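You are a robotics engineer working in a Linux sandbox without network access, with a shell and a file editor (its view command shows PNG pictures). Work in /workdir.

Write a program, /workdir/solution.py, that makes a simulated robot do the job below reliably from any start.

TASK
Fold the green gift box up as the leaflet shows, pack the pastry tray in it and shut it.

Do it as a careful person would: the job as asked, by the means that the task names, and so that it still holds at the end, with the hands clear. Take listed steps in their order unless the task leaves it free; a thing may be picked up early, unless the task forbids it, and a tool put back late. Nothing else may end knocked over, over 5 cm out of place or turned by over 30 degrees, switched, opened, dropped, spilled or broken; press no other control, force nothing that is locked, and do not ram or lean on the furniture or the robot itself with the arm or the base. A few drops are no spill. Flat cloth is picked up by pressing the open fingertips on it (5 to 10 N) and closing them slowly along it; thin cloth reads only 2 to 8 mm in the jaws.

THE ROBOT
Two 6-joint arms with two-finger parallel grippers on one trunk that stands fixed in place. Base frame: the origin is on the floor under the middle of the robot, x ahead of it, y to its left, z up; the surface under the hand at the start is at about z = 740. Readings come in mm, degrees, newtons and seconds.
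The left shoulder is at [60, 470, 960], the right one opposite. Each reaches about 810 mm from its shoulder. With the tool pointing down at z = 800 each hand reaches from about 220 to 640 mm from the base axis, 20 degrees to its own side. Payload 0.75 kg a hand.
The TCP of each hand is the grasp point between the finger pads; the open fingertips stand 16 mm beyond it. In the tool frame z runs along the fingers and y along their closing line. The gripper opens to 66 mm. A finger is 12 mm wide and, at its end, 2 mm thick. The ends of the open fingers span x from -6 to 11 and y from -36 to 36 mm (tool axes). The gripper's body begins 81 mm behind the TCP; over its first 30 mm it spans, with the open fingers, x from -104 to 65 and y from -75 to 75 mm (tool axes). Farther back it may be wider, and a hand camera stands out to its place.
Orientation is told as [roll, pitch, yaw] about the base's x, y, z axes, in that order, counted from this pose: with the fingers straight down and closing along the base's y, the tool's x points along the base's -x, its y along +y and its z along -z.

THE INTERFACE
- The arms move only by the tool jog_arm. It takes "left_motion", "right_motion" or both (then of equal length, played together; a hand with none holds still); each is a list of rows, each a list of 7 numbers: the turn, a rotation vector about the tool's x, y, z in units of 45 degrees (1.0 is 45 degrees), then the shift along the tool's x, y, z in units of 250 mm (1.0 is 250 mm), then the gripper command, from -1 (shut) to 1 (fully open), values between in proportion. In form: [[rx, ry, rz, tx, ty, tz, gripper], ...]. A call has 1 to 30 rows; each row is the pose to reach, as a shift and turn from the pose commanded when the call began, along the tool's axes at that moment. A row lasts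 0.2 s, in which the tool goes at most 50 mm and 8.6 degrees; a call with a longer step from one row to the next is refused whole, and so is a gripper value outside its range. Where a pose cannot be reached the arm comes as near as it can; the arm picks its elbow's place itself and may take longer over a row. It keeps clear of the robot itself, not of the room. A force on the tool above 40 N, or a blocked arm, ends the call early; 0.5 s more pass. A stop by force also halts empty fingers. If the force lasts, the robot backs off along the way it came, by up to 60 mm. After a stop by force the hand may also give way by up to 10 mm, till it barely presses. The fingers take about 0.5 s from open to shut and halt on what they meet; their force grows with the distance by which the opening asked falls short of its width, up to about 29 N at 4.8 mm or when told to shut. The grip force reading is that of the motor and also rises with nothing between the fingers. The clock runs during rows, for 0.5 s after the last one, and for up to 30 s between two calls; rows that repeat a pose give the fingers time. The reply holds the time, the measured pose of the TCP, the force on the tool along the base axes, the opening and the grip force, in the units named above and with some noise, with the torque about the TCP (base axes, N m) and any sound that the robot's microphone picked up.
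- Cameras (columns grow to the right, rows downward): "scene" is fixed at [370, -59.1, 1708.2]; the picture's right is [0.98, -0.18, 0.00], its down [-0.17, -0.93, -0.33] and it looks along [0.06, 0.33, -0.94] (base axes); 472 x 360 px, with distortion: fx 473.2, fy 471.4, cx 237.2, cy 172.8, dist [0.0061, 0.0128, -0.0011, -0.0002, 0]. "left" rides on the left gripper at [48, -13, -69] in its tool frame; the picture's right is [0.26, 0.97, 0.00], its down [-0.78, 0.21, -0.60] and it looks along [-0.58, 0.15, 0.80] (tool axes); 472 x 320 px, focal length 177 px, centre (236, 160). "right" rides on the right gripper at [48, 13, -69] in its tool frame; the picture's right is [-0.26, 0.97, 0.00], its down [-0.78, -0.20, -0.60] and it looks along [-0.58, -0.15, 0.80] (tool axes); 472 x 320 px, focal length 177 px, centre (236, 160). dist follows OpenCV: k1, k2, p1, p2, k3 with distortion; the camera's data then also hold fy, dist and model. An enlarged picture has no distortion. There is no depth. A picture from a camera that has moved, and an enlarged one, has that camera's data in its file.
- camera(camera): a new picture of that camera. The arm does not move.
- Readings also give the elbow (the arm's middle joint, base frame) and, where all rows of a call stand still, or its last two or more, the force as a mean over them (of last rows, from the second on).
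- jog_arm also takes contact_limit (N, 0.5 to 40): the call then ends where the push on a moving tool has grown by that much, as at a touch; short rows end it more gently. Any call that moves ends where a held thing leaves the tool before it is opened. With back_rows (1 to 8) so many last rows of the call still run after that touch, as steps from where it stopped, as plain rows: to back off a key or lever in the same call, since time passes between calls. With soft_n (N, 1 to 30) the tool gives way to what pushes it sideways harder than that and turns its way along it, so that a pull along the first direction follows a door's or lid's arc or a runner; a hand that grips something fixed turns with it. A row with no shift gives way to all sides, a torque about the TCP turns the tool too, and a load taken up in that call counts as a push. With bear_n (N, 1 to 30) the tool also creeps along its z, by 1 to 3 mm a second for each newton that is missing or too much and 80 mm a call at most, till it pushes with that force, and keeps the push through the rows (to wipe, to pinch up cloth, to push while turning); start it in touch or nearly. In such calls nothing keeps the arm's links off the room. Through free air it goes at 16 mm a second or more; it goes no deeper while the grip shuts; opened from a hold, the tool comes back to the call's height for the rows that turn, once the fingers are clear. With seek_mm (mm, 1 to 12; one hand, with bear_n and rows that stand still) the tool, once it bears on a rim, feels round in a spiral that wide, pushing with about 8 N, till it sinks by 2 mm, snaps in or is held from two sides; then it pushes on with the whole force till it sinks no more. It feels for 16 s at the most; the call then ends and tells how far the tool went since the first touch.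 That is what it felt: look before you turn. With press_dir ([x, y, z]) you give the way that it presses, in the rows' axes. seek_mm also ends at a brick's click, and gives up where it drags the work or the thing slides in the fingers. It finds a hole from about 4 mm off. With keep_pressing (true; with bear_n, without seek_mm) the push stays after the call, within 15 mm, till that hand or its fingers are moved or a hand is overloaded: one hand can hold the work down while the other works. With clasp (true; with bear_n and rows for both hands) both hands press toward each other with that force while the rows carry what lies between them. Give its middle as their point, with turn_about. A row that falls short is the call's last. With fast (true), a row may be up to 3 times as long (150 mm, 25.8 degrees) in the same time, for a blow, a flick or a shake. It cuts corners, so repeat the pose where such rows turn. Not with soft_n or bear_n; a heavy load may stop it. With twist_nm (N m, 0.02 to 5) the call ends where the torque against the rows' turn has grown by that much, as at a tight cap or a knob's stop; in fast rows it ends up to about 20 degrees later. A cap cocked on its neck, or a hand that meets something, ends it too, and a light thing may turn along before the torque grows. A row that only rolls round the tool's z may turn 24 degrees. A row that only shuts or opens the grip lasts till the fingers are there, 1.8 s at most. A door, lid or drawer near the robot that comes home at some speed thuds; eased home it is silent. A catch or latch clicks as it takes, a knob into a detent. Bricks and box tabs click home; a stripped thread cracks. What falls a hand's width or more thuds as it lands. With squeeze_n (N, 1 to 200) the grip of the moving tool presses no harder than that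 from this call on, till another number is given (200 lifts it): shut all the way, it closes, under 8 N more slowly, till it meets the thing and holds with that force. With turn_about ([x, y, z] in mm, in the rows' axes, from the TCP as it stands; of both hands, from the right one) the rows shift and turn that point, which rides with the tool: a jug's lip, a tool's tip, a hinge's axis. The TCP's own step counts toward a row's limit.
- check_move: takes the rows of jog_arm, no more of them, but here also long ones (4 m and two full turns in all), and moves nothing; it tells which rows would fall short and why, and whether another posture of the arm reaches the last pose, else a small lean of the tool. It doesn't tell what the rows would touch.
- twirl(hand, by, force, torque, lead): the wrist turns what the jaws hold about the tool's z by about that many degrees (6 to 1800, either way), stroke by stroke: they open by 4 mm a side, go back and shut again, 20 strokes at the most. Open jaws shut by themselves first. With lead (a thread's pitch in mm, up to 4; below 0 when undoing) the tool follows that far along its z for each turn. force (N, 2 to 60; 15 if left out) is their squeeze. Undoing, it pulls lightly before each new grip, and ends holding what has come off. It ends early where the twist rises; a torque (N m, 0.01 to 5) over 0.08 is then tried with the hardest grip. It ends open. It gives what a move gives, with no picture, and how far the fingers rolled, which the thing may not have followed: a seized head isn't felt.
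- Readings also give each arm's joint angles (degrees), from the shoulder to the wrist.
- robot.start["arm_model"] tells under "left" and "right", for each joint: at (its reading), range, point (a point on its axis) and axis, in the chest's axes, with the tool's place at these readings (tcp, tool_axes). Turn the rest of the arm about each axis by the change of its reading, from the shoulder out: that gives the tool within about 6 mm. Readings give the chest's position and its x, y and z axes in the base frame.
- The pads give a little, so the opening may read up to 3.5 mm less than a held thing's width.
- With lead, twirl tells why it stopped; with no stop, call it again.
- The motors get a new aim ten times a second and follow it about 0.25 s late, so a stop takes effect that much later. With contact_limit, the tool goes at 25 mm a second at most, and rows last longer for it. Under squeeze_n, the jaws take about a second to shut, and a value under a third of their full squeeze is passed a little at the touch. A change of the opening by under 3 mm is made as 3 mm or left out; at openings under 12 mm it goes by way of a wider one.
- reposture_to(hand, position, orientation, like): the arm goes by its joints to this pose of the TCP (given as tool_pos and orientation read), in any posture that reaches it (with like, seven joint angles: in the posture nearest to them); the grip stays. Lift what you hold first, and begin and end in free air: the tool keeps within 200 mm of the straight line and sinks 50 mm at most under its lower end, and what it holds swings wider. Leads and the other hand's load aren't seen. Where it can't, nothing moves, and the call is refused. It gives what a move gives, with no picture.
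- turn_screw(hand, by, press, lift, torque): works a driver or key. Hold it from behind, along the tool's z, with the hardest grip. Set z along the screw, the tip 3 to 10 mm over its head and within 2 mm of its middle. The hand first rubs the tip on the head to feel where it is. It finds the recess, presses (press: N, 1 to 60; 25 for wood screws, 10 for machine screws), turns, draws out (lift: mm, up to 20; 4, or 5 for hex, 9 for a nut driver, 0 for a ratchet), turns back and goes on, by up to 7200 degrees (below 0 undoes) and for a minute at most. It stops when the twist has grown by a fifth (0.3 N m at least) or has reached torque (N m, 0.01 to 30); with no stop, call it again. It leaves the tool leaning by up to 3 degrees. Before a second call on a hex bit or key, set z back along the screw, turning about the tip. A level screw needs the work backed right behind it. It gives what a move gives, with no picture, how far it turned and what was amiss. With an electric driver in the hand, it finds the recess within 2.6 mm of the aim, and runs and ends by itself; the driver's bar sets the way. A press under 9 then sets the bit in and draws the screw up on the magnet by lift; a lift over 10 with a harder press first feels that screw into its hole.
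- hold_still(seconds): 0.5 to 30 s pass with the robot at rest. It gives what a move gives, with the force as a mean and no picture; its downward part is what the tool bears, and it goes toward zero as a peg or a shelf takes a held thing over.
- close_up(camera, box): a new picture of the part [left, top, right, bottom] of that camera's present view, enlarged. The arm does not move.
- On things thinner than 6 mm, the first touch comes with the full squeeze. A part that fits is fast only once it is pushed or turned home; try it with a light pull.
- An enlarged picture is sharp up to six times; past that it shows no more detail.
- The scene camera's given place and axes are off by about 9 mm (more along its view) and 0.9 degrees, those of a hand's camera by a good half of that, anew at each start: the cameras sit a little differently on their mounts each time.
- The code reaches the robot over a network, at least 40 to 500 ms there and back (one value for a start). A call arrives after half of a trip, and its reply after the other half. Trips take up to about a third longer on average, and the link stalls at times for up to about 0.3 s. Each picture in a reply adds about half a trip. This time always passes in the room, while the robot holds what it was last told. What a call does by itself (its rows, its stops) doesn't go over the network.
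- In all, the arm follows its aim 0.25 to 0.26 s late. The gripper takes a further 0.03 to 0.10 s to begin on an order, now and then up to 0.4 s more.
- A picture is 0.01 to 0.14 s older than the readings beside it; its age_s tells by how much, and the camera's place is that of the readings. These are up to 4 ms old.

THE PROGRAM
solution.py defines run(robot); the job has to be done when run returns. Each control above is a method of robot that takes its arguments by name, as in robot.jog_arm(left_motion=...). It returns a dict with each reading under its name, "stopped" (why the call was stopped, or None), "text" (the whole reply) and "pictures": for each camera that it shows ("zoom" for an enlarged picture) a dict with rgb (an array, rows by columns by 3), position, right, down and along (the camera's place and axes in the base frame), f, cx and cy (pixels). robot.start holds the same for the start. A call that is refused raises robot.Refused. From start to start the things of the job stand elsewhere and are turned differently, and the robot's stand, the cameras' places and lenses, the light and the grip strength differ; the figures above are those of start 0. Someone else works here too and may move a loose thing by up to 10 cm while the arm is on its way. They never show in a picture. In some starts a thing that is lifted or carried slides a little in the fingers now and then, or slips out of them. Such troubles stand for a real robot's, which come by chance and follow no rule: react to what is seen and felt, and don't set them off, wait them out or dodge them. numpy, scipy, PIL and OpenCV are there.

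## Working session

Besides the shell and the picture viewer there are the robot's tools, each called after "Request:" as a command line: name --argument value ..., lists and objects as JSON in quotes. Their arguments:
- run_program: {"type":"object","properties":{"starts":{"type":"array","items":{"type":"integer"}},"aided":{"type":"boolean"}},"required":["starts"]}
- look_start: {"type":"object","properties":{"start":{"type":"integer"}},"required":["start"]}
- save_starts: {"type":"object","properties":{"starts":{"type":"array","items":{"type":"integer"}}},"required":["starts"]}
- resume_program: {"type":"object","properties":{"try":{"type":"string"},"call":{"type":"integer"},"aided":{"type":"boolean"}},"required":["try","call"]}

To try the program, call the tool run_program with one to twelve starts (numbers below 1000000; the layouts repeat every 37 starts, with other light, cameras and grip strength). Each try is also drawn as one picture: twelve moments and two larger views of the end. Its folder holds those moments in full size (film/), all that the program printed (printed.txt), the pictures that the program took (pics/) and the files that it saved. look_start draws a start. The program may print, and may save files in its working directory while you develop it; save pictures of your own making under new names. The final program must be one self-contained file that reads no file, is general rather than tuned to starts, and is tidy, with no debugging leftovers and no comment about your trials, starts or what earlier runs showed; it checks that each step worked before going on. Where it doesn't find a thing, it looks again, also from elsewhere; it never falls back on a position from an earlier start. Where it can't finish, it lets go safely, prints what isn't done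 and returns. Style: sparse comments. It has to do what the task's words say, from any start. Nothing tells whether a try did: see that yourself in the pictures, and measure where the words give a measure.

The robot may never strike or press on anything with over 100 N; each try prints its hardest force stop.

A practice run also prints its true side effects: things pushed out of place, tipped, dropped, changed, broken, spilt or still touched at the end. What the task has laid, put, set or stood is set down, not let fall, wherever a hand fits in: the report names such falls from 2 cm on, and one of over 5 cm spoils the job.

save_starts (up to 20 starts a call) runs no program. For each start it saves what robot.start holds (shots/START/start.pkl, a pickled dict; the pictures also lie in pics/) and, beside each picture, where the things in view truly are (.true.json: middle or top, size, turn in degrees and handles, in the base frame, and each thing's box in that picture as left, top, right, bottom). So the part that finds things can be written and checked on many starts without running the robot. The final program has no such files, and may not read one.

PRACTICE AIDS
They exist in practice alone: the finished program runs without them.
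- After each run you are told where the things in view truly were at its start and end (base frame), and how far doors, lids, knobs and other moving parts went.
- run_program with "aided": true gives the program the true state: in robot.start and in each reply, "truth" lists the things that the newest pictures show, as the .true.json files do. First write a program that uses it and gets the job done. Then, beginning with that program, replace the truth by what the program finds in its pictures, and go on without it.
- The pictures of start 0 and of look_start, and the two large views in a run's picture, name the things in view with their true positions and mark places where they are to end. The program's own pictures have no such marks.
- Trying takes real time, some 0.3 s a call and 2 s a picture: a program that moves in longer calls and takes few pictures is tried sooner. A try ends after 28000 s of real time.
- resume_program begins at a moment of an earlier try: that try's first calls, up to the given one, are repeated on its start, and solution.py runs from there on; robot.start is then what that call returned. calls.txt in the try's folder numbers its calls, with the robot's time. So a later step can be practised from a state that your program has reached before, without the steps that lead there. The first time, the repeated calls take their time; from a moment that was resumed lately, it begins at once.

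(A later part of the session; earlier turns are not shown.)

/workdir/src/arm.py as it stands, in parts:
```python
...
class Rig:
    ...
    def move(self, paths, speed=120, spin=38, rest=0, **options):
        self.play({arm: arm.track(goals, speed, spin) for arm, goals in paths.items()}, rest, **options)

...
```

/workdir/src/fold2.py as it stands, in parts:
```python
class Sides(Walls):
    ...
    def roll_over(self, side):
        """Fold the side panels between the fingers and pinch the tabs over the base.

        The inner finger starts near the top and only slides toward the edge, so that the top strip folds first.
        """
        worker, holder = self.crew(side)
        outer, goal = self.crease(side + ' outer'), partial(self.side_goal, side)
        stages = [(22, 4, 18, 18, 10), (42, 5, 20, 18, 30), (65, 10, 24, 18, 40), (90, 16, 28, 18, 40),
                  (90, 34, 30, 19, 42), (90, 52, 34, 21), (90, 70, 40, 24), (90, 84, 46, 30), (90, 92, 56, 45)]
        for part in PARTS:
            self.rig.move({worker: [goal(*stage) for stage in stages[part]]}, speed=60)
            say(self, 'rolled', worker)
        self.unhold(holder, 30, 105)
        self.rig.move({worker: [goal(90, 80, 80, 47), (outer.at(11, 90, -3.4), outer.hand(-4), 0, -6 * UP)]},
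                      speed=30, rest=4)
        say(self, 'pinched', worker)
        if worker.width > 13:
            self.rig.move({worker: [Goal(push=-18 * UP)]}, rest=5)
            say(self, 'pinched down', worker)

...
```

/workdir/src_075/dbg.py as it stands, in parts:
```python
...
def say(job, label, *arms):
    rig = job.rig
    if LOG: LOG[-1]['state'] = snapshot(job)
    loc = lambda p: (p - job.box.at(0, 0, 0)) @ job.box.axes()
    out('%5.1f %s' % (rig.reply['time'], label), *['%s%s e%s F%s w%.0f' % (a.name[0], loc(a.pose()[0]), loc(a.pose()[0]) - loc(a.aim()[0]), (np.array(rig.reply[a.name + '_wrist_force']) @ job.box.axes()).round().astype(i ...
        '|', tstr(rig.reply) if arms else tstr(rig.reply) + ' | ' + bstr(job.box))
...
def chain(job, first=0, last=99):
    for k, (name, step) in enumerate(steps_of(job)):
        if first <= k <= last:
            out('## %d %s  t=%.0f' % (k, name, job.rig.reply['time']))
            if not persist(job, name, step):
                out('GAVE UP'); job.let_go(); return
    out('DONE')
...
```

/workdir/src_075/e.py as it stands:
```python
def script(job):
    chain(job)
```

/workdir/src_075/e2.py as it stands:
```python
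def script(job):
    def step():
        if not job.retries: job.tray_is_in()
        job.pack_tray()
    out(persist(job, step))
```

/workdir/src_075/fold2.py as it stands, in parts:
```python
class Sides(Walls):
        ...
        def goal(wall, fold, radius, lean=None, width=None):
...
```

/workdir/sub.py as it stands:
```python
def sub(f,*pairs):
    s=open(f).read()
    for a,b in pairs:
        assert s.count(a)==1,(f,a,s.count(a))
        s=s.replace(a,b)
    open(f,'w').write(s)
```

```bash
cd /workdir && cat src/e.py src/e2.py src/state.py src/old_roll.py mk.sh sx sm; cat src/dbg.py
```

```text
def script(job): chain(job, 0, 9)
def script(job):
    side = 'right'
    old_roll(job, side)
    job.withdraw(job.left); job.look([], [], scans=[[side + ' outer', side + ' top']])
    worker, holder = job.crew(side)
    outer, goal = job.crease(side + ' outer'), partial(job.side_goal, side)
    job.rig.travel({worker: (outer.at(135, 0) + 25 * UP, outer.hand(50), 0)})
    near = 8
    for part in [[(22, 4, 18, 18, 10), (42, 5, 20, 18, 30), (65, 10, 24, 18, 40), (90, 16, 28, 18, 40), (90, 25, 50, near + 3, 32)],
                 [(90, 35, 70, near)], [(90, 60, 75, near)], [(90, 85, 80, near)], [(90, 90, 65, 25)], [(90, 92, 56, 45)]]:
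        job.rig.move({worker: [goal(*s) for s in part]}, speed=60, rest=2)
        say(job, 'rolled', worker)
    job.unhold(holder, 30, 105)
    job.rig.move({worker: [goal(90, 80, 80, 47), (outer.at(11, 90, -3.4), outer.hand(-4), 0, -6 * UP)]}, speed=30, rest=4)
    say(job, 'pinched', worker)
    job.seat_tab(side)
    say(job, 'end', job.left)
STATE = b'eJzNGnl8U0W69wnlELlECApSsA250yI6z1+RtBSQUq4CpaTJa5OaJjEHPeQoLtjihjuygKgIIqCroOCBFt4DEUEFoajIulylYIVKyyGgIOy8NzMvdyvu/rH5I3mZ75v57m/mzfdVRb2UOTiM/8xyJ7vCbW7uJ9busFittN492hXloMsd7klhkWFhDmMpPUQkVyvFygQTXeQocFgspgKrxT5ENEWeJhFLU0QyRZpYniJSq9ViRT5CstiMtNmhdRgtZoiXqpSIJSkiiTgtRZQqFZDKbEa7o6DIYtNBClNk3BoQqkwRycWSfELM9qyTg0JCadwKEgX/nYbhxTYjZNlWUGbUOwxDOAgZ19qtZGmZRCxHwyUWo9kh0pqLTTTHv1QqTofUZGI1v2iKSCqTi1VQknTuGzItgxwp1eJ0TI02FVrKOFZVaZzcCpmSmy+VcmrIT7AZiw2+6kmXcoumpnFyq5Uqbh2E5KseaRq3TKqcQ1OJZQTJVz2pSD9yjlc4Qe2hJ2hIIuPEkELWU+GPwFEQHRGAt5KkYhke99MS1AO0CbSxEmsJ+gLkVKriWFFIsAoVhJygJJmaF0umwlqSKjjZOEWKeAp2kdZkspSJtCKH02YWaQstTofIYaBFnAoH2EWVIksRbySeaKpMLuHcQmeg7Q4RVLCROBfvgzxOujKd0zFC0Zbz3E+RItdDXxKJPD+F1xXkSBiTcmOpCMwrjxvjEfLz3TAYYAi4NVRZOR8xrvY+YeDOdydD2O5V8LNaQ1ni8UNNtpz70K6O/gHBz2CzUPxpwM+r0AzmehH/ITO8zI9oRCC4hrmJp1Jx6IF2JXoFC48Mvkh43Lr+WIIGvFF5RvNul+c0YDt6oF2dAyPHrQnDH0zcyzWg5IqRX8PPQVengCBCnA34modrKCoPyUJW01DTziOmqVzykNUD4bAjr2INeQUXWs9KtFn5Kp60zIp1k+QbZQi/3IqosX2xLqnqjXjtTgEBh6bIMDtsEtYq1R0JIUzx1z9L9M+2J1Rk2zCVdt6xiAzgJnrfix+Y2uRf9yyeOpB23RckLr0s0CkgOqEJlDwluatzYIgigbIorPFM/OCxwVikaA0l2YYfhtnxAyXHEiR6BS9a0DQTGZW1EiMsNWANie8tiNF6U6qwkUws9tok31jm0Zgdq/xdaOFd4ieewOZweTW3hPlJC+SbB0nGy7Q0B/aMEjzQU1V/sVdGKg9mMK6GwaMCHk27oh02J7QLxOM2xyizFiYBV1KxjabNomIjlL/QUu52xeigX9lwhJYTllPIQ3UyljXKbqzEWEUEmMf6x3FkhbYMGnsCUhWXeUwOd3aYK6HIYuHcy1pQidaoFhECaWiqEzJpGOxKtGrtDluFyGHTVrgNUh539nSseMdhMmkJmmSQ8wjTietkYxNRQzFDBqXAjEGVHWZQ+xKvCfMhfr+vckRGs92oh0qLhIzjNEkk9igozZcVwkFuIAeYSg8/KkU2CwyFMuiGRODnKH8qNXFYwdGllhnQe6BxobfC3yhtuREFkOAqjL9LwVlW4wyLwx1iccHGkWYLb70UlC3j7QYnzDxWGqccLIZnXSxQbz+B+OAyms20zUcq4lzsGKJEQapYg9asR5kgBGo1ypC01jCcyG7I5EMgIIAE9gwjfBfLEbR5GiOM1FDjUTY3jGpVxAeDiYgMR2ttRMKK04SSICFhZSyR7LA/SnVjKMlIBg6wLJHsuTEB9Dp6JJuQ92ckC2o8mANDGW9slZ/x/guDCGsRD+TZns4/t8F2r2BscwyLuFj1Z9qjH2L5/wHT3l40EW1Mf4XpQq3uGW8nmiEJYJpwQpyojPJHCe1Er36cc3F+748DdxIimIMNoHfPTtTHTzB+L24lBVDFAuPT/WQTUEpEBKUmhGyBe2coo1F6YrRqiUe2FPmfMVp3P9l4e3kLRRQYmK39GQ6wQQDDwg4XkJx5YyCV3GOuQsYIFRuUXtAzUc1fV7OO9V9rpIB8j3kIcR2YYlswhckUUTbhRfCg0xgyhaCEjA4QkGL9o0PYLScR0byj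Y+zRP+NBwQ0SEPfEDnlVoSQrkxDhicJDSxYQ9/6bh+C2QSUb96ckCx73oXcPz0ntf+BswunTK0QIcht8d/ZPxEY9YdU2Ha8qROCCluCsChyGjuat/mt57RmshmqdVdrpirbDVz6av9yK0tpK7eiJ2zbcnjO9YTt3OIfn1OxwV5zdYHGa9LTN7epqdpZaK8QFOouNFpc6TQ6j1sYdql3tCmy0zmKGx2ynzuFeDs+SPKbbFWvWI5Tl8Mg+350RXuiudo91J2eHZ0fOdxtqXdF6R4WV5qZEFKW5F9QgaKQrfKh79OjRI+7CD/+VHeZwFy7I6H6QO0e2G43knD4LvavdXUi5IdgVQ9tsFhtU5qeGXRw5A0uIdYB/9i/IKN/13IE5D8cdBPmDime+kfQlY3tg/9OmxMVM3oaGt7+hfwPVnfceH//hZUZ2cke7gefPMElj3lK/duIq87e8SfnbO3eglkZNrvo06R3wbenkxFEd/wBTG6WPyHpdYR7oc6t+zNprQDevbl3C+3uYH1fnNl879m+m23HDF31P7GB49qK4t1u3YYcrxq7TmmCYLncbPveV23AgUOqMOGJA9wsQC74BWUz6IDJGIhm7r+a2191lFP8bb0Eqyq7hVRRkVnbkC/y8zLkX+r26+3YzU/n4/Sc/qnaAl6cO3501eQ0zqOGbc32iVgHlZ6ormcsawP3pO4bsndPIPHJjTh/FSheYkzsg4ejzjczAt3+8KF/awMv6gtsV/mwQHmMQjxL15m+ub5v1JTh0c8jgYyn1oGrNO5cnDA+nImrs9Ii06+DcvAmXMqKbwDD15U5rB7Yg/UX73wpElWnNjlao7Luru7xl9pfg6UX9hpTOrwfb1IWP9xSHU0PqNy7ZLb4O9CeU7TXKJjB3VS9Vx36YSmQZ95oYck1EuoXBv6CNX2x5q9NuaMVkYSE+iCFdaWvmtr/eZWH5hTKqYcbO6GURFuqf49gDpqltm3vR+LwtKX80M0tfO7w1Y/3zYPOauid/SF/F/LFl4PzKklVg/MD836OyGsCgR69LZtQ2Ml3U2aPUy+eCnN7HJ2UxjUxy1ooBXbIEc8do9TaY+9wLYIrhczaXTgwflnQPh/noI96bDR+HlsIvrlnvuDYcDB3Qxh7jf7fH3WBGjr+YndHjBNP/48feu719LzhTGfbBnZQEatti3UMHXoqgIre+WLvrWgJVCtoVy+tvgvemPjZs0fJ4tqHqlGT9yTA236QeXu3oRM2Mp0SGFVfBAMfq+K87P8hG6NrffuilWnDw2sb9kSfqmAi6ft/LPY8Bnq9vDd8bjvuFp+FkG2a2lqPIXNUXCbmxuk1TrWxh7qTuamaaX8yYee5Vhkmfv+J6S/gaMN/6TnPmik+Z5c9V/zM85hJIPHPq/I2E78C0k1+9mHtjK/N2coyY3vItqDRu+GSE8hI2laEptHdHnnGLs4Y2geSJXf8O7r8IkpOPbzza71fwIG1O6fl6HTgb2/df3X46D46fGrCpi6geqeGqZ4+8Fnrp+0ZtOZmoaAJvsWHhPRIugvBF32kXKX8F8/T9+o/sUgem1i48Vqo5D3Z8kfG8sRAvfSv0el0ajMl39L8IAbdy+EqVe0RjQAB6B2JJBOeN9xiGKSw/Nb7VqU/kLJJ+2qmcoiZ/Z5neU8J2tl18KlbVtmlnf/fU76qdzUzWL5qPU9QsM/nOhCW/KF1g5cp+R/ad3Mm4ZnywcmDmJRD1iX7O09lHwYZ92pm6IW8x+zY+/v4HcUfBTfbVTe2fJ6Yt6QaZXOB0uiJLLIVoP0e3Xm2IPBvF3Vp8gKuagPbTaJPFYqfRvaIrmj84u7XwMcnvroIb6+B/uoaDkDx3JHW7IrnTEHe9WGIO5+/wnHAU/kd1A8+5lV/c7yzLr5PguUNwu+L4P9yLB7ckvqYlwHj0j4fSrlidyah7htZDGQzbta5YG+2wGWk7d38YU2rU603wrMPHcP0Tkad29JxBoS02sog7RPOAJ9beXj1u7VwMSOS28AIDzSc4hHBak3jz7EQFQoCa565A+QpiOUb45HAX8a2zZXiF8Ao8/Gb58Mpr4hRCkbvlRADNyD/6p1iKEKCkGCosO6+kFP1w6kNY765775GFiZkswrIK4w++vEndGBeNl/W3VPZkf5XDkXh002E0F3vtrd4ahzgencM/AbZGpGPXT+hEdRhHSPu/k/A4b/yeVL926HiMk4BfJH1J+xjUM+xlWbRWzY6990U+2YdoPoquoPnjbLD9gmSNmhbGfiTnFtN91su7+/3Snn02ZtXaUudvYFxawxe/dlrHfPTMa1enjW0EJdO+PpWrxtt3jNWk1Xku2Cm7a0rt13mnNZT1dO9vDn9SoGHbl4vdDdoKGoN37v974hkIPje/uKDmBgQXZlRsTyjD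4MXd937zfgQE33hlQ8+JlRBc0qCeXDMLgWfEbc07frdQw0Y++tBXOp0BnuOXZF599u1nENh5Jz9v/NNdNWzspJ8m/mPHTAhefGr/rAHr8OwO713Y/uS3cM11m07o3lzGzU6Np/qOxLPv5r5Wv/QCnH2xumRZzx8geNHcKyuP3YaxksidKwtKLU6zA6lxe+i08ccVe/quD/DrRlgym3ekeMLP03LYttLdI41z5iXNOAxuL7kzvPvRRkZz6opOZ61nvpoadlbfdAkcKe6tuWb6EozRJSd9se4zUHdT/ODZEXFM8kLTnkNdzjL7Mtp/n7n1Z4DTXfdWc3I/257NU+hMqgf10dx9NwZSsQd+kne0t83ktgs3JnUZfZg5kFXdv/Z4IzPhs24XxkImT4+ynNty+RL4qC7zIXHKl0ydtteVc/bPmJ2i4j0znxwE/nZC/+SuTmeZm33r0he/T5h0OtFLl80RoqNgUwTpKBBK9d4Fc7mCKxUr1HzFOT1dLlYF7SfwKd8GbSbgWw1w0Vca2EsgkXpKwvLgrQRc1TpIL4HAtl+RHFWhU6VyTy+BVM11EaCKuZqHenghRXIFD1Co0vkSuUylCtpIoJDw/QapSpWMkysdqkkSvJVAwjUJSMUqQixoJwEumCuxcgL7CFANnO8mkMhCtBHw+gnSRwCXDN5GkCpVcMzzzQBIQRK1GJXbISVVmljB6U/h6WwgOpJCJXEsKdJlSEtKWdBGgHvpAwhoAhAGyKhX5V/IysEq/45LuDo6y8AjaajF7XCZNHjln6wW5N4jROVfaBHwTMVV0mCV/3kBd3L4LitE5Z8aU8GvFazyL0geovIvVGvZR3FxXKBK5QeM5A7HDQwC9wGVf40LdxLMmobVunx/a5X/irmY/twVGH8hvhkLVfkH6GZOrgG/kcYLgZ0QlX9BSnA6QP+BlX9BXqEARa5JQ1X+BQsEq/wTUiEr/2wqaUfoFlA6n4yE1TAHCE4O6b5IJd0mgZX/wuloOjv7EDECLhgHLdkTDv9yyV7w/zbCwwccgAd39XitrRRu6nra5HfTF6FF1VvSgwH9lQ+Jsd7+Svfm4sQTQFTuU2iE2c3h5jTR8G0fKp4mkrD0aTwXP/AcssLtck5VK3yjM4pAvYjyWiHEuhQeLahqDZcrV3M+IpzgRhMas6ajBzbTm4UAsC+HbYA1VX5gyo48DIHND+NGk1l6HNjW7l6znQKYJM9SVDzH4Bj/3Dq9K/Ja2lO5D+4VwnU9b/aCvqll0sWf/2mf8gG3MZtp7jDg08FNE73wDn116/4P7BdDzGa8W1DA0iOjHzuo3CQ0pmhA852pcHAolDHGDt8lUeQsQB/aFenQ4WYKRxPJlUQ71HGcleL5LOkddUzzXXFm48benp4XsOTuP/o5chf7dsIE55LBuJ5GGbIeTXvfgZUkwvMdSkqbUKBR3fwLKTApHUt43PqGhiGdUVROT9SsxqY64aTk63RJe7TO/3GUlXT1sCgECesJsXZefhwA9mWvDXAh6TubfQQncVsGSq/IDUbiPq2q09gfSjZ7RWDFjyjE2Lmv4Nl0rRdrFW8TsLBDoPWghH08EgYo1pN2eS8+XDiq7vLm2xpwqVnx/evac/cUYG3MBk2ma31gEGmYQw/ErY5w9tcwx8HMX5Ya7Hg2TuXgUssPww7ft1nD6PF+y7vuK4N7vrZrxgENcHSOrg1fb4aue3vHw+vWlEMJk5GEJLhKBmH39TpXvIQf0nF7YEmKRytkJQ2YtNxRWzL7dw1Yk6+rod1bEGdT/pXT41BsgVf3GeYBcYZxg3GGXqR0tBlVr+KEDTf0GyDvJOezKfT7LMvfMq9Zg2+3UIiGnp31StUje144Cz6cN/PwtryfGWIBdKWvt5S1Rvpm7tkNL+89z7Rs3JetXnCGef2m9Py7/f+NKxlak8Vc3Mrsn25tvlw36nsQ/fliaVnqERCt6KQaurMJzQ4vguej8mGooypCVw7/lb7Jiwj/VcB/ND4eRRRx/8px71WUHh7hgtCMRjSTY1u6Zo65XQ5SM3pdrFe9CAab14fXRo9l0P9BvuJHoyOFK8am1Ru18CFaW0wX2OHZbCPqsnU6xf8BYRHSeQ=='
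def roll_goal(job, side):
    outer = job.crease(side + ' outer')
    def goal(wall, fold, radius, lean=None, width=None):
        inner = outer.at(55.1, wall) + 6.8 * outer.along(wall + fold / 2) + radius * outer.along(wall + fold)
        inner -= CARD / 2 * outer.along(wall + fold + 90)
        if lean is None:
            gap = outer.at(55.1 - radius, wall, CARD / 2) - inner
            lean, width = -np.degrees(np.arctan2(gap @ UP, gap @ outer.out)), np.linalg.norm(gap)
        tip = inner + (width / 2 + 2 * (fold < 80)) * outer.along(-lean)
        return tip, outer.hand(lean), width, -np.interp(fold, [90, 130], [0, 4]) * UP
    return outer, goal

def old_roll(job, side):
    worker, holder = job.crew(side); outer, goal = roll_goal(job, side)
    job.rig.move({worker: [(outer.at(124, 0) + UP,), (outer.at(107, 0) + UP / 2,)]}, speed=40)
    stages = [(0, 18, 45, 50, 0), (12, 25, 38, 50, 0), (30, 35, 33, 52, 25), (50, 50, 34, 55, 48),
              (65, 70, 35, 55, 58), (80, 90, 35, 52, 58), (90, 110, 37), (90, 130, 42), (90, 148, 47)]
    job.rig.move({worker: [goal(*s) for s in stages]}, speed=50)
    say(job, 'old rolled', worker)
    job.rig.move({worker: [goal(90, 160, 47), (outer.at(11, 90, -3.4), outer.hand(-4), 0, -6 * UP)]}, speed=30, rest=8)
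    say(job, 'old pinched', worker)
    tip = worker.pose()[0]
    job.rig.move({worker: [Goal(grip=OPEN, push=FREE), (point(*(tip + 12 * outer.out)[:2], 24), outer.hand(0)), (point(*(tip + 12 * outer.out)[:2], 95),), (outer.at(135, 0) + 60 * UP, outer.hand(50), 0), (outer.at(135, 0) + 25 * UP,)]})
    say(job, 'released', worker)
#!/bin/bash
cd /workdir; for f in kin model see fing arm eyes tray job $(ls src | grep -o '^fold[a-z0-9]*') dbg "$@"; do cat src/$f.py; echo; echo; done > solution.py; python3 -m py_compile solution.py
#!/bin/bash
d=$(ls -d /workdir/runs/* | tail -${1:-1}); for r in $d; do echo $r; sed -E 's/ tray [0-9,-]+ y-?[0-9]+ t[0-9]+//; s/ (LFe|LBe|RFe|RBe|lid|tuck)=-?[0-9]+//g; s/ \| est.*//' $r/log.txt | cut -c1-200; done
#!/usr/bin/env python3
import sys,glob,re
for d in sorted(glob.glob('/workdir/runs/*'))[-int(sys.argv[1]):]:
    try: L=open(d+'/log.txt').read().split('\n')
    except Exception: print(d,'no log'); continue
    s=d.split('/')[-1]+':'; step=''
    for l in L:
        if l.startswith('##'): step=l.split()[1]
        elif '** FAILED' in l: s+=' [%s %s]'%(step,l.split('FAILED')[1].strip()[:60])
        elif l.startswith(('GAVE','DONE')): s+=' '+l
        elif 'Error' in l: s+=' ERR '+l[:100]
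    print(s)
import pickle, time, copy, traceback, base64, zlib
np.set_printoptions(precision=1, suppress=True, linewidth=220)
LOG = []
JOB = []
SHORT = {'left wall top': 'Lt', 'right wall top': 'Rt', 'right inner wall': 'Ri', 'right outer wall': 'Ro', 'left inner wall': 'Li', 'left outer wall': 'Lo',
         'right front ear': 'RFe', 'right back ear': 'RBe', 'left front ear': 'LFe', 'left back ear': 'LBe', 'front wall': 'F', 'back wall': 'B', 'lid': 'lid',
         'tuck flap': 'tuck', 'left lid wing': 'Lw', 'right lid wing': 'Rw'}
def truth(reply):
    return {t['name'].replace('green gift box ', ''): t for t in reply.get('truth') or []}
def tstr(reply):
    T = truth(reply)
    s = ''
    if 'green gift box' in T:
        b = T['green gift box']; s = 'box %d,%d,%d y%d t%d' % (*b['centre'], b['yaw'] + 90, b['tilt'])
    if 'pastry tray' in T:
        b = T['pastry tray']; s += ' tray %d,%d,%d y%d t%d' % (*b['centre'], b['yaw'], b['tilt'])
    return s + ' ' + ' '.join('%s=%.0f' % (v, T[k]['now']) for k, v in SHORT.items() if k in T and abs(T[k]['now']) > 0.5)
PLAIN = (np.ndarray, list, tuple, dict, float, int, str, type(None), np.floating)
def snapshot(job):
    keep = lambda o, skip=(): copy.deepcopy({k: v for k, v in vars(o).items() if isinstance(v, PLAIN) and k not in skip})
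    return dict(arms={a.name: keep(a) for a in (job.left, job.right)}, job=keep(job), box=job.box and dict(job.box.state),
                eyes=keep(job.eyes, ('sightings', 'fingers', 'misfit', 'views')))
def TRACE(rig, r):
    rig.reply = r
    LOG.append(dict(r={k: v for k, v in r.items() if k != 'pictures'}, state=snapshot(JOB[0])))
    extra = [l for l in r['text'].split('\n') if 'joints allow' not in l and not l.startswith(('left_', 'right_', 'time', 'chest', 'stop', 'camera', 'picture'))]
    if extra or r['stopped']: out('   !!', (r['stopped'] or '')[:90], [e.replace('approached as far as the arm can', '')[:150] for e in extra])
OUT = open('log.txt', 'w')
def out(*a):
    print(*a, file=OUT); OUT.flush()
def bstr(box):
    s = box.state
    short = lambda k: SHORT.get(k.replace('top', 'inner') + ' wall') or SHORT.get(k) or SHORT.get(k + ' flap') or SHORT.get(k.replace('wing', 'lid wing')) or k
    return 'est %.1f,%.1f y%.1f ' % (s['x'], s['y'], s['yaw']) + ' '.join('%s=%.0f' % (short(k), v) for k, v in s.items() if k not in ('x', 'y', 'z', 'yaw') and abs(v) > 0.5)
def say(job, label, *arms):
    rig = job.rig
    if LOG: LOG[-1]['state'] = snapshot(job)
    loc = lambda p: (p - job.box.at(0, 0, 0)) @ job.box.axes()
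    out('%5.1f %s' % (rig.reply['time'], label), *['%s%s e%s F%s w%.0f' % (a.name[0], loc(a.pose()[0]), loc(a.pose()[0]) - loc(a.aim()[0]), (np.array(rig.reply[a.name + '_wrist_force']) @ job.box.axes()).round().astype(int), a.width) for a in arms],
        '|', tstr(rig.reply) if arms else tstr(rig.reply) + ' | ' + bstr(job.box))
def begin(robot):
    st = pickle.loads(zlib.decompress(base64.b64decode(STATE))) if 'STATE' in globals() else None
    if st:
        for k, v in {**st['start'], **st['r']}.items(): robot.start.setdefault(k, v)
        robot.start['arm_model'] = st['start']['arm_model']
        robot.start['pictures'] = {k: dict(st['scene'], rgb=np.zeros((360, 472, 3), np.uint8)) for k in ('scene', 'left', 'right')}
    job = Packing(robot); JOB.append(job); job.rig.reply = robot.start
    if st:
        s = st['state']
        for a in (job.left, job.right): vars(a).update(s['arms'][a.name])
        vars(job).update(s['job']); vars(job.eyes).update(s['eyes'])
        job.box = Box(0, 0, 0); job.box.state.update({k: v for k, v in s['box'].items() if k in job.box.state})
    return job
VIEWS = []
def keep_views(job, views, names, spread, scans):
    VIEWS.append(dict(t=job.rig.reply['time'], names=names, spread=spread, scans=scans, loose=list(job.loose), state=dict(job.box.state), truth=truth(job.rig.reply),
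                      views=[dict(rgb=v.rgb.astype(np.uint8), position=v.p, right=v.R[:, 0], down=v.R[:, 1], along=v.R[:, 2], f=v.f[0], fy=v.f[1], cx=v.c[0], cy=v.c[1]) for v in views]))
def chain(job, first=0, last=99):
    for k, (name, step) in enumerate(steps_of(job)):
        if first <= k <= last:
            out('## %d %s  t=%.0f' % (k, name, job.rig.reply['time']))
            if not persist(job, name, step):
                out('GAVE UP'); job.let_go(); return
    out('DONE')
def run(robot):
    job = begin(robot)
    try:
        script(job)
    except Exception:
        out(traceback.format_exc()[-900:])
    finally:
        pickle.dump(VIEWS, open('views.pkl', 'wb'))
        scene = {k: v for k, v in robot.start['pictures']['scene'].items() if k != 'rgb'}
        pickle.dump(dict(start={k: v for k, v in robot.start.items() if k not in ('pictures', 'truth')}, scene=scene, log=LOG), open('log.pkl', 'wb'))
```

```bash
cd /workdir && python3 - <<'E'
from sub import sub
sub('src/fold2.py', ("""        for part in PARTS:
            self.rig.move({worker: [goal(*stage) for stage in stages[part]]}, speed=60)
            say(self, 'rolled', worker)
""", """        self.rig.move({worker: [goal(*stage) for stage in stages]}, speed=60)
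        say(self, 'rolled', worker)
"""))
E
cat > src/e2.py <<'E'
def script(job):
    chain(job, 8, 9)
E
./mk.sh state e2; cat res.py; cat src/fold9.py; cat src/job.py; ls runs | tail -12
```

```text
import sys,pickle,glob,base64,zlib
run=glob.glob(f'runs/{sys.argv[1]}*')[0]; D=pickle.load(open(run+'/log.pkl','rb'))
t=float(sys.argv[2]) if len(sys.argv)>2 else 1e9
l=[x for x in D['log'] if x['r']['time']<=t+0.05][-1]
l=dict(l,start=D['start'],scene=D['scene'])
open('src/state.py','w').write('STATE = %r\n'%base64.b64encode(zlib.compress(pickle.dumps(l))))
print(run,l['r']['time'],[x[:60] for x in open(run+'/calls.txt') if abs(float(x.split()[1])-l['r']['time'])<0.3])
def persist(job, name, step):
    """Run a step till its checks pass; after a failure let go and look at everything anew."""
    for job.retries in range(7):
        try:
            if job.retries:
                job.let_go()
                job.inspect()
            step()
            return True
        except (Failed, job.robot.Refused, ValueError) as trouble:
            print(f'Could not {name} yet: {trouble}')
            out('  ** FAILED', str(trouble)[:150])
    return False


def steps_of(job):
    steps = [('find the box', job.look_round), ('clear the tray away', job.clear_tray),
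             ('lay the blank out', job.lay_out), ('raise the front wall', job.raise_front),
             ('raise the back wall', job.raise_back)]
    steps += [(f'fold the {side} ears', partial(job.fold_ears, side)) for side in ('right', 'left')]
    steps += [(f'lock the {side} wall', partial(job.lock_side, side)) for side in SIDES]
    steps += [('check the side walls', job.check_sides), ('pack the tray', job.pack_tray)]
    steps += [(f'fold the {side} wing', partial(job.fold_wing, side)) for side in SIDES]
    return steps + [('fold the tuck', job.fold_tuck), ('shut the lid', job.shut_lid)]
FREE = np.zeros(3)
X, Y = np.eye(3)[:2]
NEAREST = 272
BETWEEN_HANDS = [378, 0]
RESTS = [(330, 430, 230), (130, 690, 230), (290, 470, 380), (366, 727, 380)]
TRAY_STAND = np.array([480.0, -330.0, 90.0])


def point(x, y, height):
    return np.array([x, y, TABLE + height])


def raised(tip, height):
    return np.r_[tip[:2], max(tip[2], TABLE + height)]


def overhang(R, way=UP):
    """How far the corners of the shut fingertips stand out from their middle along a direction."""
    return 5.1 * abs(R[:, 0] @ way) + 2 * abs(R[:, 1] @ way)


def hidden_share(arm, tip, eye):
    """How much of the work the arm hides from an eye when its hand hangs at this place."""
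    joints = np.vstack([arm.chain.links(arm.posture(tip, DOWN))[2][1:5], tip])
    body = np.linspace(joints[:-1], joints[1:], 12).reshape(-1, 3) - eye
    rays = np.array([unit(point(x, y, 0) - eye) for x in range(220, 581, 40) for y in range(-280, 281, 40)])
    return ((body ** 2).sum(1) - np.maximum(rays @ body.T, 0) ** 2 < 55 ** 2).any(1).mean()


class Table:
    """Finding the box, keeping track of it and moving it about."""

    def __init__(self, robot):
        self.robot, self.rig = robot, Rig(robot)
        self.left, self.right = self.rig.left, self.rig.right
        self.eyes = Eyes(self.rig)
        self.box, self.tray, self.loose, self.clicked, self.retries = Box(*BETWEEN_HANDS, 0), None, [], [], 0

    def rest_pose(self, arm):
        """Where the arm hides least of the work from the scene camera."""
        tips = [point(x, y * arm.side, height) for x, y, height in RESTS]
        costs = [hidden_share(arm, tip, self.eyes.nominal.p) + 0.03 * rank for rank, tip in enumerate(tips)]
        return tips[np.argmin(costs)], DOWN

    def withdraw(self, *arms, height=130):
        self.rig.travel({arm: (*self.rest_pose(arm), OPEN) for arm in arms}, height)
        for arm in arms:
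            if arm.adrift:
                self.rig.place(arm, *self.rest_pose(arm))

    def let_go(self):
        """Open the hands, draw them back along the fingers and take them to their rests."""
        self.rig.carrying = False
        for arm in self.right, self.left:
            with suppress(Failed, self.robot.Refused):
                tip, R = arm.pose()
                self.rig.move({arm: [(tip, R, OPEN if arm.width > 1.5 else None, FREE)]}, rest=2, squeeze_n=200)
                if tip[2] < TABLE + 200:
                    self.rig.move({arm: [(tip + 80 * unit(UP - 3 * R[:, 2]),)]}, speed=70)
        for arm in self.right, self.left:
            try:
                self.withdraw(arm, height=200)
            except (Failed, self.robot.Refused):
                self.rig.place(arm, *self.rest_pose(arm))

    def face_box(self, arms, x=360, y=430, height=340, roll=90):
        """Point these hands, open, at the box from this place of the wrists."""
        goals = {}
        for arm, share, lift in product(arms, (1, 0.75, 0.5, 0), (0, 50)):
            wrist = point(x, y * arm.side, height + lift)
            back = unit(wrist - self.box.at(30, 0, 0) - 90 * arm.side * Y)
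            tip, R = wrist - 216 * back, hand_axes(back, turn(UP, -share * roll * arm.side) @ Y)
            if arm not in goals and all(arm.posture(place, R) is not None for place in (tip, raised(tip, 100))):
                goals[arm] = tip, R, OPEN
        if goals:
            self.rig.travel(goals, rest=2)

    def locate(self):
        """Find the box anew with the scene camera, else from above with a hand's."""
        turns = np.arange(-60, 60, 5) if self.loose else np.arange(-180, 180, 5)
        find = lambda view: find_box(view, self.box, self.box.state['yaw'] + turns)
        place, views = find(self.eyes.scene()), []
        for arm in self.left, self.right:
            if place is None:
                self.rig.travel({arm: (point(290, 120 * arm.side, 260), DOWN, OPEN)}, 200, 2)
                views = [self.eyes.hand(arm)]
                self.withdraw(arm)
                place = find(views[0])
        if place is None:
            raise Failed('the box is not in sight')
        self.box.put([*place[:2], (place[2] + 90) % 360 - 90])
        self.box.fit([*views, self.eyes.scene(self.box.corners())], drift=20)
        say(self, 'located')

    def refit(self, views, names, spread, scans):
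        """Fit the box's place and these angles to the views, and tell how well they then agree."""
        if scans:
            self.box.fit(views)
        for _ in range(2 if scans else 1):
            for group in scans:
                self.box.scan(views, group)
            count = self.box.fit(views, names, spread)
        if agreement(views, self.box.frames()) < 0.75:
            if ['back', 'lid'] in self.loose:
                self.box.scan(views, ['lid'])
            count = self.box.fit(views, sum(self.loose, []), 4)
        return agreement(views, self.box.frames()) * (count >= 50)

    def look(self, arms, names=(), spread=8, scans=(), views=(), guesses=()):
        """Refit the box to new pictures, from its present state or from another guess."""
        views = [*views, *map(self.eyes.hand, arms), self.eyes.scene(self.box.corners())]
        keep_views(self, views, names, spread, scans)
        best, state = 0.55, None
        for guess in (before := self.box.state), *guesses:
            if best < 0.85:
                self.box.state = dict(guess)
                if (share := self.refit(views, names, spread, scans)) > best:
                    best, state = share, self.box.state
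        self.box.state = state or before
        say(self, 'look %.2f %.2f' % (best, share))
        if state is None:
            raise Failed('the box is not as it was expected')

    def inspect(self):
        """Find the box and the angles of the creases that have been worked on, from above and from both sides."""
        unmoved = dict(self.box.state)
        self.locate()
        if self.loose:
            self.face_box([self.left, self.right])
            views = [self.eyes.hand(self.left), self.eyes.hand(self.right)]
            self.withdraw(self.left, self.right)
            self.look([], sum(self.loose, []), 5, self.loose, views, [unmoved])

    def loosen(self, *groups):
        self.loose += [names for names in groups if names not in self.loose]

    def approach(self, goals, height):
        """Bring the hands over their goals, see that the box is still there, and go down."""
        self.rig.travel({arm: (raised(tip, height), R, grip) for arm, (tip, R, grip) in goals.items()}, height, 1)
        before = self.box.at(0, 0, 0)
        self.look(goals)
        self.rig.move({arm: [(goal[0] + self.box.at(0, 0, 0) - before,)] for arm, goal in goals.items()})

    def survey(self, stations):
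        """Calibrate on the flat blank, looking at it from these stations."""
        self.withdraw(self.left, self.right)
        self.eyes.survey(self.box, [])
        for station in stations:
            self.face_box([self.left, self.right], *station)
            self.eyes.survey(self.box, [self.left, self.right])
            say(self, 'survey')
            out('     n', len(self.eyes.sightings), len(self.eyes.fingers), 'misfit', np.abs(self.eyes.misfit).max())

    def look_round(self):
        x, y, height = RESTS[0]
        for arm in self.left, self.right:
            self.rig.place(arm, point(x, y * arm.side, height), DOWN)
        self.withdraw(self.left, self.right)
        self.locate()
        self.survey([(400, 250, 340, 0), (270, 290, 270, 75)])
        xs = self.box.corners()[:, 0]
        self.middle = np.clip((xs.min() + xs.max()) / 2 - 30, 345, 372)
        self.far = max(xs.max() - 4, self.middle + 208)

    def near(self, goal, gap, angle):
        off = self.box.place() - goal
        return np.hypot(*off[:2]) < gap and abs(off[2]) < angle

    def pressing(self, arm, spots, path):
        """Goals that press and drag the first of these spots which the arm can reach all along the blank's path."""
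        for spot, lean in product(spots, (10, 17, 24, 31, 38)):
            tips = np.array([point(x, y, CARD) + turn(UP, yaw) @ [*spot, 0] for x, y, yaw in path])
            R = hand_axes(leaning((80 + lean) * arm.side, lean), Y)
            places = [*(tip + height * UP for tip in tips[[0, -1]] for height in (60, 30)), *tips]
            if tips[:, 0].min() > NEAREST and all(arm.posture(place, R) is not None for place in places):
                return [(tip + overhang(R) * UP, R, 0, 4 * way / (np.linalg.norm(way) + 2) - 9 * UP)
                        for tip, way in zip(tips, np.gradient(tips, axis=0))]
        return None

    def slide(self, goal, spots):
        """Press a fingertip of each given hand on the blank and slide it, clear of the far limit."""
        start = self.box.place()
        corners = (self.box.corners() - self.box.at(0, 0, 0)) @ self.box.axes()
        depth = lambda yaw: (corners @ turn(UP, yaw)[0]).max()
        path = np.linspace(start, goal, 6 + int(abs(goal[2] - start[2]) / 5))
        path[1:, 0] = [min(x, self.far - depth(yaw)) for x, _, yaw in path[1:]]
        paths = {arm: self.pressing(arm, choices, path) for arm, choices in spots.items()}
        if None in paths.values():
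            return False
        self.approach({arm: (path[0][0] + 15 * UP, path[0][1], 0) for arm, path in paths.items()}, 60)
        self.rig.move({arm: [path[0][:2], path[0]] for arm, path in paths.items()}, speed=40)
        self.rig.move({arm: [(*path[1], 1.2), *path[2:]] for arm, path in paths.items()}, speed=70, rest=1)
        say(self, 'slid', *paths)
        self.rig.move({arm: [Goal(push=FREE), (path[-1][0] + 50 * UP,)] for arm, path in paths.items()})
        self.withdraw(*paths)
        return True

    def slide_blank(self, goal):
        _, y, yaw = self.box.place()
        pair = {self.left: [(150, 100), (170, 40), (78, 108), (0, 120), (100, 0)],
                self.right: [(0, -170), (0, -120), (-78, -108), (-75, 0), (78, -108)]}
        strokes = np.clip(goal[2] + 3 - yaw, [-125, -70, -35], [125, 70, 35])
        if abs(y) > 70 or not any(self.slide([*goal[:2], yaw + stroke], pair) for stroke in strokes):
            self.slide([*goal[:2], yaw], {self.left if y > -40 else self.right: [(u, 0) for u in (30, 80, 140, -70)]})

    def slide_box(self, goal):
        """Take the box by its front wall and slide it as far toward the goal as a hand reaches."""
        places, options = np.linspace(self.box.place(), goal, 10), []
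        wall = 53 + 36 * np.cos(np.radians(self.box.state['front']))
        for lean, (arm, across), sign in product((0, 0.35, 0.7), ((self.right, 45), (self.left, -45)), (1, -1)):
            path = []
            for x, y, yaw in places:
                u, v, _ = turn(UP, yaw).T
                tip, R = point(x, y, 36) - wall * u + across * v, hand_axes(UP + lean * np.sign(across) * v, sign * u)
                postures = [arm.posture(tip + height * UP, R) for height in (0, 65)]
                if any(q is None or abs(q[5]) > 2.6 for q in postures):
                    break
                path.append((tip, R))
            options.append((arm, path))
        arm, path = max(options, key=lambda option: len(option[1]))
        if len(path) < 3:
            raise Failed('the box is out of reach')
        self.approach({arm: (path[0][0] + 35 * UP, path[0][1], 48)}, 100)
        self.rig.move({arm: [path[0], Goal(grip=0)]}, speed=80, rest=2)
        self.rig.move({arm: path[1:]}, speed=80, spin=30, rest=1)
        say(self, 'turned', arm)
        self.rig.move({arm: [Goal(grip=32), Goal(time=0.3), (path[-1][0] + 60 * UP,)]})
        self.box.put(places[len(path) - 1])
        self.withdraw(arm)

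    def bring_box(self, goal):
        for attempt in range(10):
            slack = 1.4 if attempt > 3 or self.box.state['tuck'] > 40 else 0.6 if self.retries and not attempt else 1
            if self.near(goal, 20 * slack, 7 * slack):
                return
            self.withdraw(self.left, self.right, height=200)
            (self.slide_box if self.box.state['front'] > 60 else self.slide_blank)(goal)
            self.locate()
        raise Failed('the box could not be brought between the hands')

    def lay_out(self):
        """Slide the blank between the arms, its front to the right one, and calibrate there."""
        self.locate()
        self.bring_box([self.middle, 0, 90])
        self.survey([(330, 200, 300, 90), (420, 230, 270, 10), (290, 260, 230, 120)])


class Carrying(Table):
    """Finding the tray and carrying it with the right hand."""

    grip_height = 15

    def let_go(self):
        """Set a held tray down first: where it is if that is low, else on its stand."""
        arm = self.right
        if self.rig.carrying and arm.width > 45:
            with suppress(Failed, self.robot.Refused):
                here = tip = point(*arm.pose()[0][:2], self.grip_height)
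                if arm.pose()[0][2] > here[2] + 30:
                    tip = point(*TRAY_STAND[:2], self.grip_height)
                    self.rig.move({arm: [(here + 70 * UP,), (tip + 70 * UP,), (tip + 18 * UP,)]})
                self.put_tray(tip, 63)
        super().let_go()

    def tray_grip(self, place):
        """The most upright tool axes with which the hand can take the tray there, clear of the robot's body."""
        arm, tip = self.right, point(*place[:2], 9)
        toward = np.degrees(np.arctan2(*(arm.shoulder - tip)[1::-1]))
        for lean in range(0, 41, 4):
            options = []
            for sign in 1, -1:
                back = leaning(toward, lean) + np.interp(tip[0], [210, 295], [0.45, 0]) * X
                R = hand_axes(back, sign * turn(UP, place[2]) @ Y)
                postures = [arm.posture(tip + 20 * R[:, 0] * (h > 0) + h * UP, R) for h in (0, 110)]
                if all(q is not None for q in postures):
                    options.append((abs(postures[0][5]) + 9 * (tip[0] + 104 * -R[0, 0] < 200), R))
            if options:
                return min(options, key=lambda option: option[0])[1]
        raise Failed('the tray is out of reach')

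    def search_tray(self):
        bounds = [180, -520], [700, 250]
        self.tray = find_tray(self.eyes.scene(), *bounds)
        for x, y in (400, -330), (480, -200), (330, -200):
            if self.tray is None:
                self.rig.travel({self.right: (point(x, y, 200), DOWN, OPEN)}, 200, 2)
                self.tray = find_tray(self.eyes.hand(self.right), *bounds)
        if self.tray is None:
            raise Failed('the tray is not in sight')

    def see_tray(self):
        """Bring the open hand over the tray and find it with that hand's camera."""
        arm = self.right
        for _ in range(5):
            R = self.tray_grip(self.tray)
            self.rig.travel({arm: (point(*self.tray[:2], 119) + 20 * R[:, 0], R, OPEN)}, rest=2)
            place = find_tray(self.eyes.hand(arm), self.tray[:2] - 110, self.tray[:2] + 110)
            if place is None:
                self.withdraw(arm)
                self.search_tray()
                continue
            before, self.tray = self.tray, place
            if same_tray(before, place, 20):
                return
        raise Failed('the tray could not be seen closely')

    def pick_tray(self):
        """Take the tray lightly by its long sides and lift it a little."""
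        arm = self.right
        self.see_tray()
        R = self.tray_grip(self.tray)
        tip = point(*self.tray[:2], max(15, 8 + 27 * abs(R[2, 1])))
        self.rig.move({arm: [(tip - 55 * R[:, 2], R), (tip - 26 * R[:, 2],)]}, rest=1)
        place = find_tray(self.eyes.hand(arm), tip[:2] - 110, tip[:2] + 110)
        if place is None or not same_tray(self.tray, place, 7):
            raise Failed('the tray is no longer under the hand')
        along = turn(UP, self.tray[2]) @ X
        tip += along * ((place - self.tray)[:2] @ along[:2])
        self.grip_tray(tip)
        self.rig.move({arm: [(tip + 18 * UP,)]}, speed=50)

    def grip_tray(self, tip):
        arm = self.right
        self.rig.move({arm: [(tip,)]}, speed=60, rest=1)
        say(self, 'at tray', arm)
        if arm.pose()[0][2] > tip[2] + 7:
            raise Failed('the fingers did not get round the tray')
        arm.grip = 0
        self.rig.move({arm: [(tip,)]}, rest=5, squeeze_n=6)
        say(self, 'gripped', arm)
        if not 47 < arm.width < 60:
            raise Failed('the tray is not between the fingers')
        self.grip_height, self.rig.carrying = arm.pose()[0][2] - TABLE, True

    def put_tray(self, tip, opening):
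        arm = self.right
        self.rig.move({arm: [(tip - 2 * UP,)]}, speed=40, rest=2)
        say(self, 'set down', arm)
        self.rig.carrying = False
        self.rig.move({arm: [Goal(grip=opening)]}, rest=2, squeeze_n=200)
        self.rig.move({arm: [(tip + 70 * UP,)]}, speed=80)

    def clear_tray(self):
        """Stand the tray beside the room that the folding needs."""
        arm = self.right
        self.withdraw(self.left, arm)
        self.search_tray()
        if self.tray[0] > 450 and self.tray[1] < -310:
            return
        self.pick_tray()
        tip = point(*TRAY_STAND[:2], self.grip_height)
        spin = (TRAY_STAND[2] - self.tray[2] + 90) % 180 - 90
        (start, R), tracks = arm.aim(), []
        for angle in spin, spin - np.copysign(180, spin):
            goals = [(start * (1 - k) + k * (tip + 18 * UP), turn(UP, k * angle) @ R) for k in (0.5, 1)]
            tracks.append(arm.track(goals, 120, 35))
        self.rig.play({arm: max(tracks, key=arm.leeway)})
        self.put_tray(tip, OPEN)
        self.tray = TRAY_STAND.copy()
        self.withdraw(arm)
075_start10007
075_start10008
075_start10009
075_start10010
075_start10011
076_start10008
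076_start10011
077_start10008
078_start10008
079_start10008
080_start10008
081_start10008
```

```bash
cd /workdir && cat src/arm.py
```

```text
TABLE = 740.0
UP = np.array([0.0, 0.0, 1.0])
TIP = np.array([3.3, 0.0, 16.4])
OPEN = 66.0
PLAY = np.radians([0.22, 0.58, 0.52, 0.2, 0.15, 0.35])
STIFFNESS = np.array([70, 260, 230, 78, 37, 10.0])
REACH = 592

# A waypoint of the fingertips; what is left out stays as it is.
Goal = namedtuple('Goal', 'tip axes grip push time', defaults=[None] * 5)


class Failed(Exception):
    pass


def hand_axes(back, across):
    """Tool axes from the direction toward the wrist and the rough direction of the tool's y."""
    z = -unit(back)
    y = unit(across - np.dot(across, z) * z)
    return np.array([np.cross(y, z), y, z]).T


def leaning(azimuth, degrees):
    a, b = np.radians([azimuth, degrees])
    return np.array([np.cos(a) * np.sin(b), np.sin(a) * np.sin(b), np.cos(b)])


class Arm:
    """One arm in calibrated coordinates, with feed-forward for its sag and joint friction."""

    def __init__(self, name, start):
        self.name, self.side = name, SIDES[name]
        self.chain = Chain(start['arm_model'][name], np.array(start['chest position']))
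        self.shoulder = self.chain.points[1]
        self.errors = np.zeros(15)
        self.grip = min(start[name + '_gripper_width'], OPEN)
        self.read(start)
        self.resync()

    def read(self, reply):
        self.told = np.array(reply[self.name + '_tool_pos'], float), from_rpy(reply[self.name + '_orientation'])
        self.q = self.chain.solve(*self.told, np.radians(reply[self.name + '_joint angles'])[JOINTS])
        self.width = reply[self.name + '_gripper_width']

    def resync(self):
        self.want, self.way, self.push = self.q.copy(), np.zeros(6), np.zeros(3)
        self.cmd = self.chain.pose(self.q + 0.8 * self.sag(self.q))
        self.adrift = True

    def pose(self, q=None, errors=None):
        """True fingertip centre and tool axes at the joint readings q."""
        errors = self.errors if errors is None else errors
        p, R = self.chain.pose((self.q if q is None else q) + np.radians(errors[:6]))
        return p + R @ TIP + errors[6:9], R

    def mount(self, errors=None):
        errors = self.errors if errors is None else errors
        return MOUNT[self.name][0] + errors[9:12], rot(np.radians(errors[12:])) @ MOUNT[self.name][1]

    def eye(self, q=None, errors=None):
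        (tip, R), (p, axes) = self.pose(q, errors), self.mount(errors)
        return tip + R @ (p - TIP), R @ axes

    def aim(self):
        return self.pose(self.want)

    def solve(self, tip, R, near):
        bias = np.radians(self.errors[:6])
        return self.chain.solve(tip - R @ TIP - self.errors[6:9], R, near + bias) - bias

    def posture(self, tip, R, slack=0):
        """Joint angles for a pose with the elbow up and the wrist bent down, or None."""
        arm = tip - 216 * R[:, 2] - self.shoulder
        if not 215 < np.linalg.norm(arm) < REACH + 4 * slack:
            return None
        q = np.array([self.chain.axes[0, 2] * np.arctan2(arm[1], arm[0]), 0, 1.7, 0, 0, 0])
        for _ in range(12):
            _, _, points, axes = self.chain.links(q)
            J = np.cross(axes[1:3], points[4] - points[1:3]).T
            q[1:3] += np.clip(np.linalg.lstsq(J, self.shoulder + arm - points[4], rcond=None)[0], -0.4, 0.4)
        _, tool, _, axes = self.chain.links(q)
        frame = np.array([np.cross(axes[4], axes[3]), axes[4], axes[3]]).T
        q[3:] = Rotation.from_matrix(frame.T @ R @ tool.T @ frame).as_euler('ZYZ') * [1, 1, np.sign(axes[5] @ axes[3])]
        q = self.solve(tip, R, q)
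        fits = (q > self.chain.range[:, 0] + 0.08).all() and (q < self.chain.range[:, 1] - 0.08).all()
        return q if fits and q[4] > 0.25 - 0.1 * slack and np.linalg.norm(self.pose(q)[0] - tip) < 0.5 else None

    def sag(self, q):
        tcp, tool, points, axes = self.chain.links(q)
        lever = lambda j, x: np.cross(axes[j], x - points[j])[2] / 1000
        hand = tcp - 100 * tool[:, 2]
        return np.radians([0, 1.0 * lever(1, hand) + 3.2 * lever(1, points[2]), 2.4 * lever(2, hand),
                           2.0 * lever(3, hand), 2.0 * lever(4, hand), 0])

    def command(self, q):
        self.way = np.clip(self.way + (q - self.want) / np.radians(0.15), -1, 1)
        self.want = q
        tcp, tool, points, axes = self.chain.links(q)
        strain = np.cross(axes, tcp + tool @ TIP - points) @ self.push / 1000 / STIFFNESS
        return self.chain.pose(q + self.sag(q) + self.way * PLAY + strain)

    def rows(self, track, shares):
        """Rows for jog_arm at these shares of a track."""
        (p0, R0), rows = self.cmd, []
        for share in shares:
            row = np.array([np.interp(share * track[-1, 0], track[:, 0], column) for column in track.T])
            self.grip, self.push = row[7], row[8:]
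            (p, R), (p1, R1) = self.cmd, self.command(row[1:7])
            shift, spun = p1 - p, rotvec(R.T @ R1)
            k = 1 / max(1, np.linalg.norm(shift) / 49.5, np.degrees(np.linalg.norm(spun)) / 8.5)
            self.cmd = p, R = p + k * shift, R @ rot(k * spun)
            rows.append(np.r_[rotvec(R0.T @ R) / (np.pi / 4), R0.T @ (p - p0) / 250,
                              np.clip(2 * self.grip / OPEN - 1, -1, 1)].tolist())
        return rows

    def track(self, goals, speed, spin, row=None):
        """Rows of time, joint angles, opening and push, straight through the goals."""
        rows = [np.r_[0, self.want, self.grip, self.push] if row is None else row]
        tip, R = self.pose(rows[0][1:7])
        for goal in goals:
            old = tip, R, rows[-1][7], rows[-1][8:], 1e-3
            tip1, R1, grip, push, least = (a if b is None else b for a, b in zip(old, Goal(*goal)))
            shift, spun, extras = np.subtract(tip1, tip), rotvec(R.T @ R1), rows[-1][7:]
            change = np.r_[grip, push] - extras
            time = max(np.linalg.norm(shift) / speed, np.degrees(np.linalg.norm(spun)) / spin,
                       abs(change[0]) / 100, np.linalg.norm(change[1:]) / 15, least)
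            count = int(np.ceil(time / 0.1))
            for k in np.arange(1, count + 1) / count:
                q = self.solve(tip + k * shift, R @ rot(k * spun), rows[-1][1:7])
                rows.append(np.r_[rows[-1][0] + time / count, q, extras + k * change])
            tip, R = np.array(tip1, float), R1
        return np.array(rows)

    def leeway(self, track):
        """How far a track keeps from the ends of the wrist's joints and from a straight wrist."""
        q = track[:, 4:7]
        return min((q - self.chain.range[3:, 0]).min(), (self.chain.range[3:, 1] - q).min(), 3 * (q[:, 1].min() - 0.15))

    def swing(self, tip, R, grip, height):
        """Like track: up to a clear height, over by the joints, and down to the pose."""
        start, above = self.aim()[0], np.r_[tip[:2], max(tip[2], height)]
        goal = self.posture(above, R, 1)
        if goal is None:
            raise Failed(f'the {self.name} hand cannot reach {np.round(tip)}')
        rows = list(self.track([Goal(np.r_[start[:2], max(start[2], height)], push=np.zeros(3))], 150, 40))
        first, last = rows[-1][1:], np.r_[goal, self.grip if grip is None else grip, 0, 0, 0]
        floor = min(max(start[2], height), above[2])
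        for k in np.linspace(0, 1, 25)[1:]:
            row = first + k * (last - first)
            (p, A), (p0, A0) = self.pose(row[:6]), self.pose(rows[-1][1:7])
            if p[2] < floor:
                p = np.r_[p[:2], floor]
                row[:6] = self.solve(p, A, row[:6])
            time = max(np.linalg.norm(p - p0) / 210, np.degrees(np.linalg.norm(rotvec(A0.T @ A))) / 39,
                       np.degrees(np.abs(row[:6] - rows[-1][1:7]).max()) / 70, 1e-3)
            rows.append(np.r_[rows[-1][0] + time, row])
        return np.vstack([rows, self.track([(tip,)], 130, 40, rows[-1])[1:]])


class Rig:
    """Both arms and the calls that move them."""

    def __init__(self, robot):
        self.robot = robot
        self.arms = {name: Arm(name, robot.start) for name in SIDES}
        self.left, self.right = self.arms.values()
        self.carrying, self.clicks = False, 0

    def take(self, reply):
        self.clicks += len(re.findall(r'heard:.*click', reply['text']))
        for arm in self.arms.values():
            arm.read(reply)
        TRACE(self, reply)
        return reply

    def place(self, arm, tip, R):
        q = arm.posture(tip, R)
        p, axes = arm.chain.pose(q + arm.sag(q))
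        self.take(self.robot.reposture_to(hand=arm.name, position=p.tolist(), orientation=to_rpy(axes).tolist(),
                                          like=np.degrees(np.insert(q, 2, 0)).tolist()))
        arm.cmd, arm.want, arm.way, arm.push = (p, axes), q, np.zeros(6), np.zeros(3)
        arm.adrift = False

    def move(self, paths, speed=120, spin=38, rest=0, **options):
        self.play({arm: arm.track(goals, speed, spin) for arm, goals in paths.items()}, rest, **options)

    def travel(self, goals, height=100, rest=0):
        self.play({arm: arm.swing(*Goal(*goal)[:3], TABLE + height) for arm, goal in goals.items()}, rest)

    def play(self, tracks, rest=0, **options):
        """Send the tracks, stretched to end together. Card that only comes off a finger does not end them."""
        count = max(1, int(np.ceil(max(track[-1, 0] for track in tracks.values()) / 0.2)))
        shares = np.minimum(np.arange(1, count + rest + 1) / count, 1)
        while len(shares):
            done = int(np.ceil(len(shares) / np.ceil(len(shares) / 30)))
            motions = {arm.name + '_motion': arm.rows(track, shares[:done]) for arm, track in tracks.items()}
            reply = self.take(self.robot.jog_arm(**motions, **options))
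            trouble = reply['stopped'] or ('a pose was out of reach' if 'out of reach' in reply['text'] else None)
            if trouble:
                for arm in self.arms.values() if reply['stopped'] else tracks:
                    arm.resync()
                row = re.search(r'row (\d+).*held thing left', trouble)
                if not row or self.carrying:
                    raise Failed(trouble)
                done = max(1, int(row[1]) - 1)
            shares = shares[done:]
```

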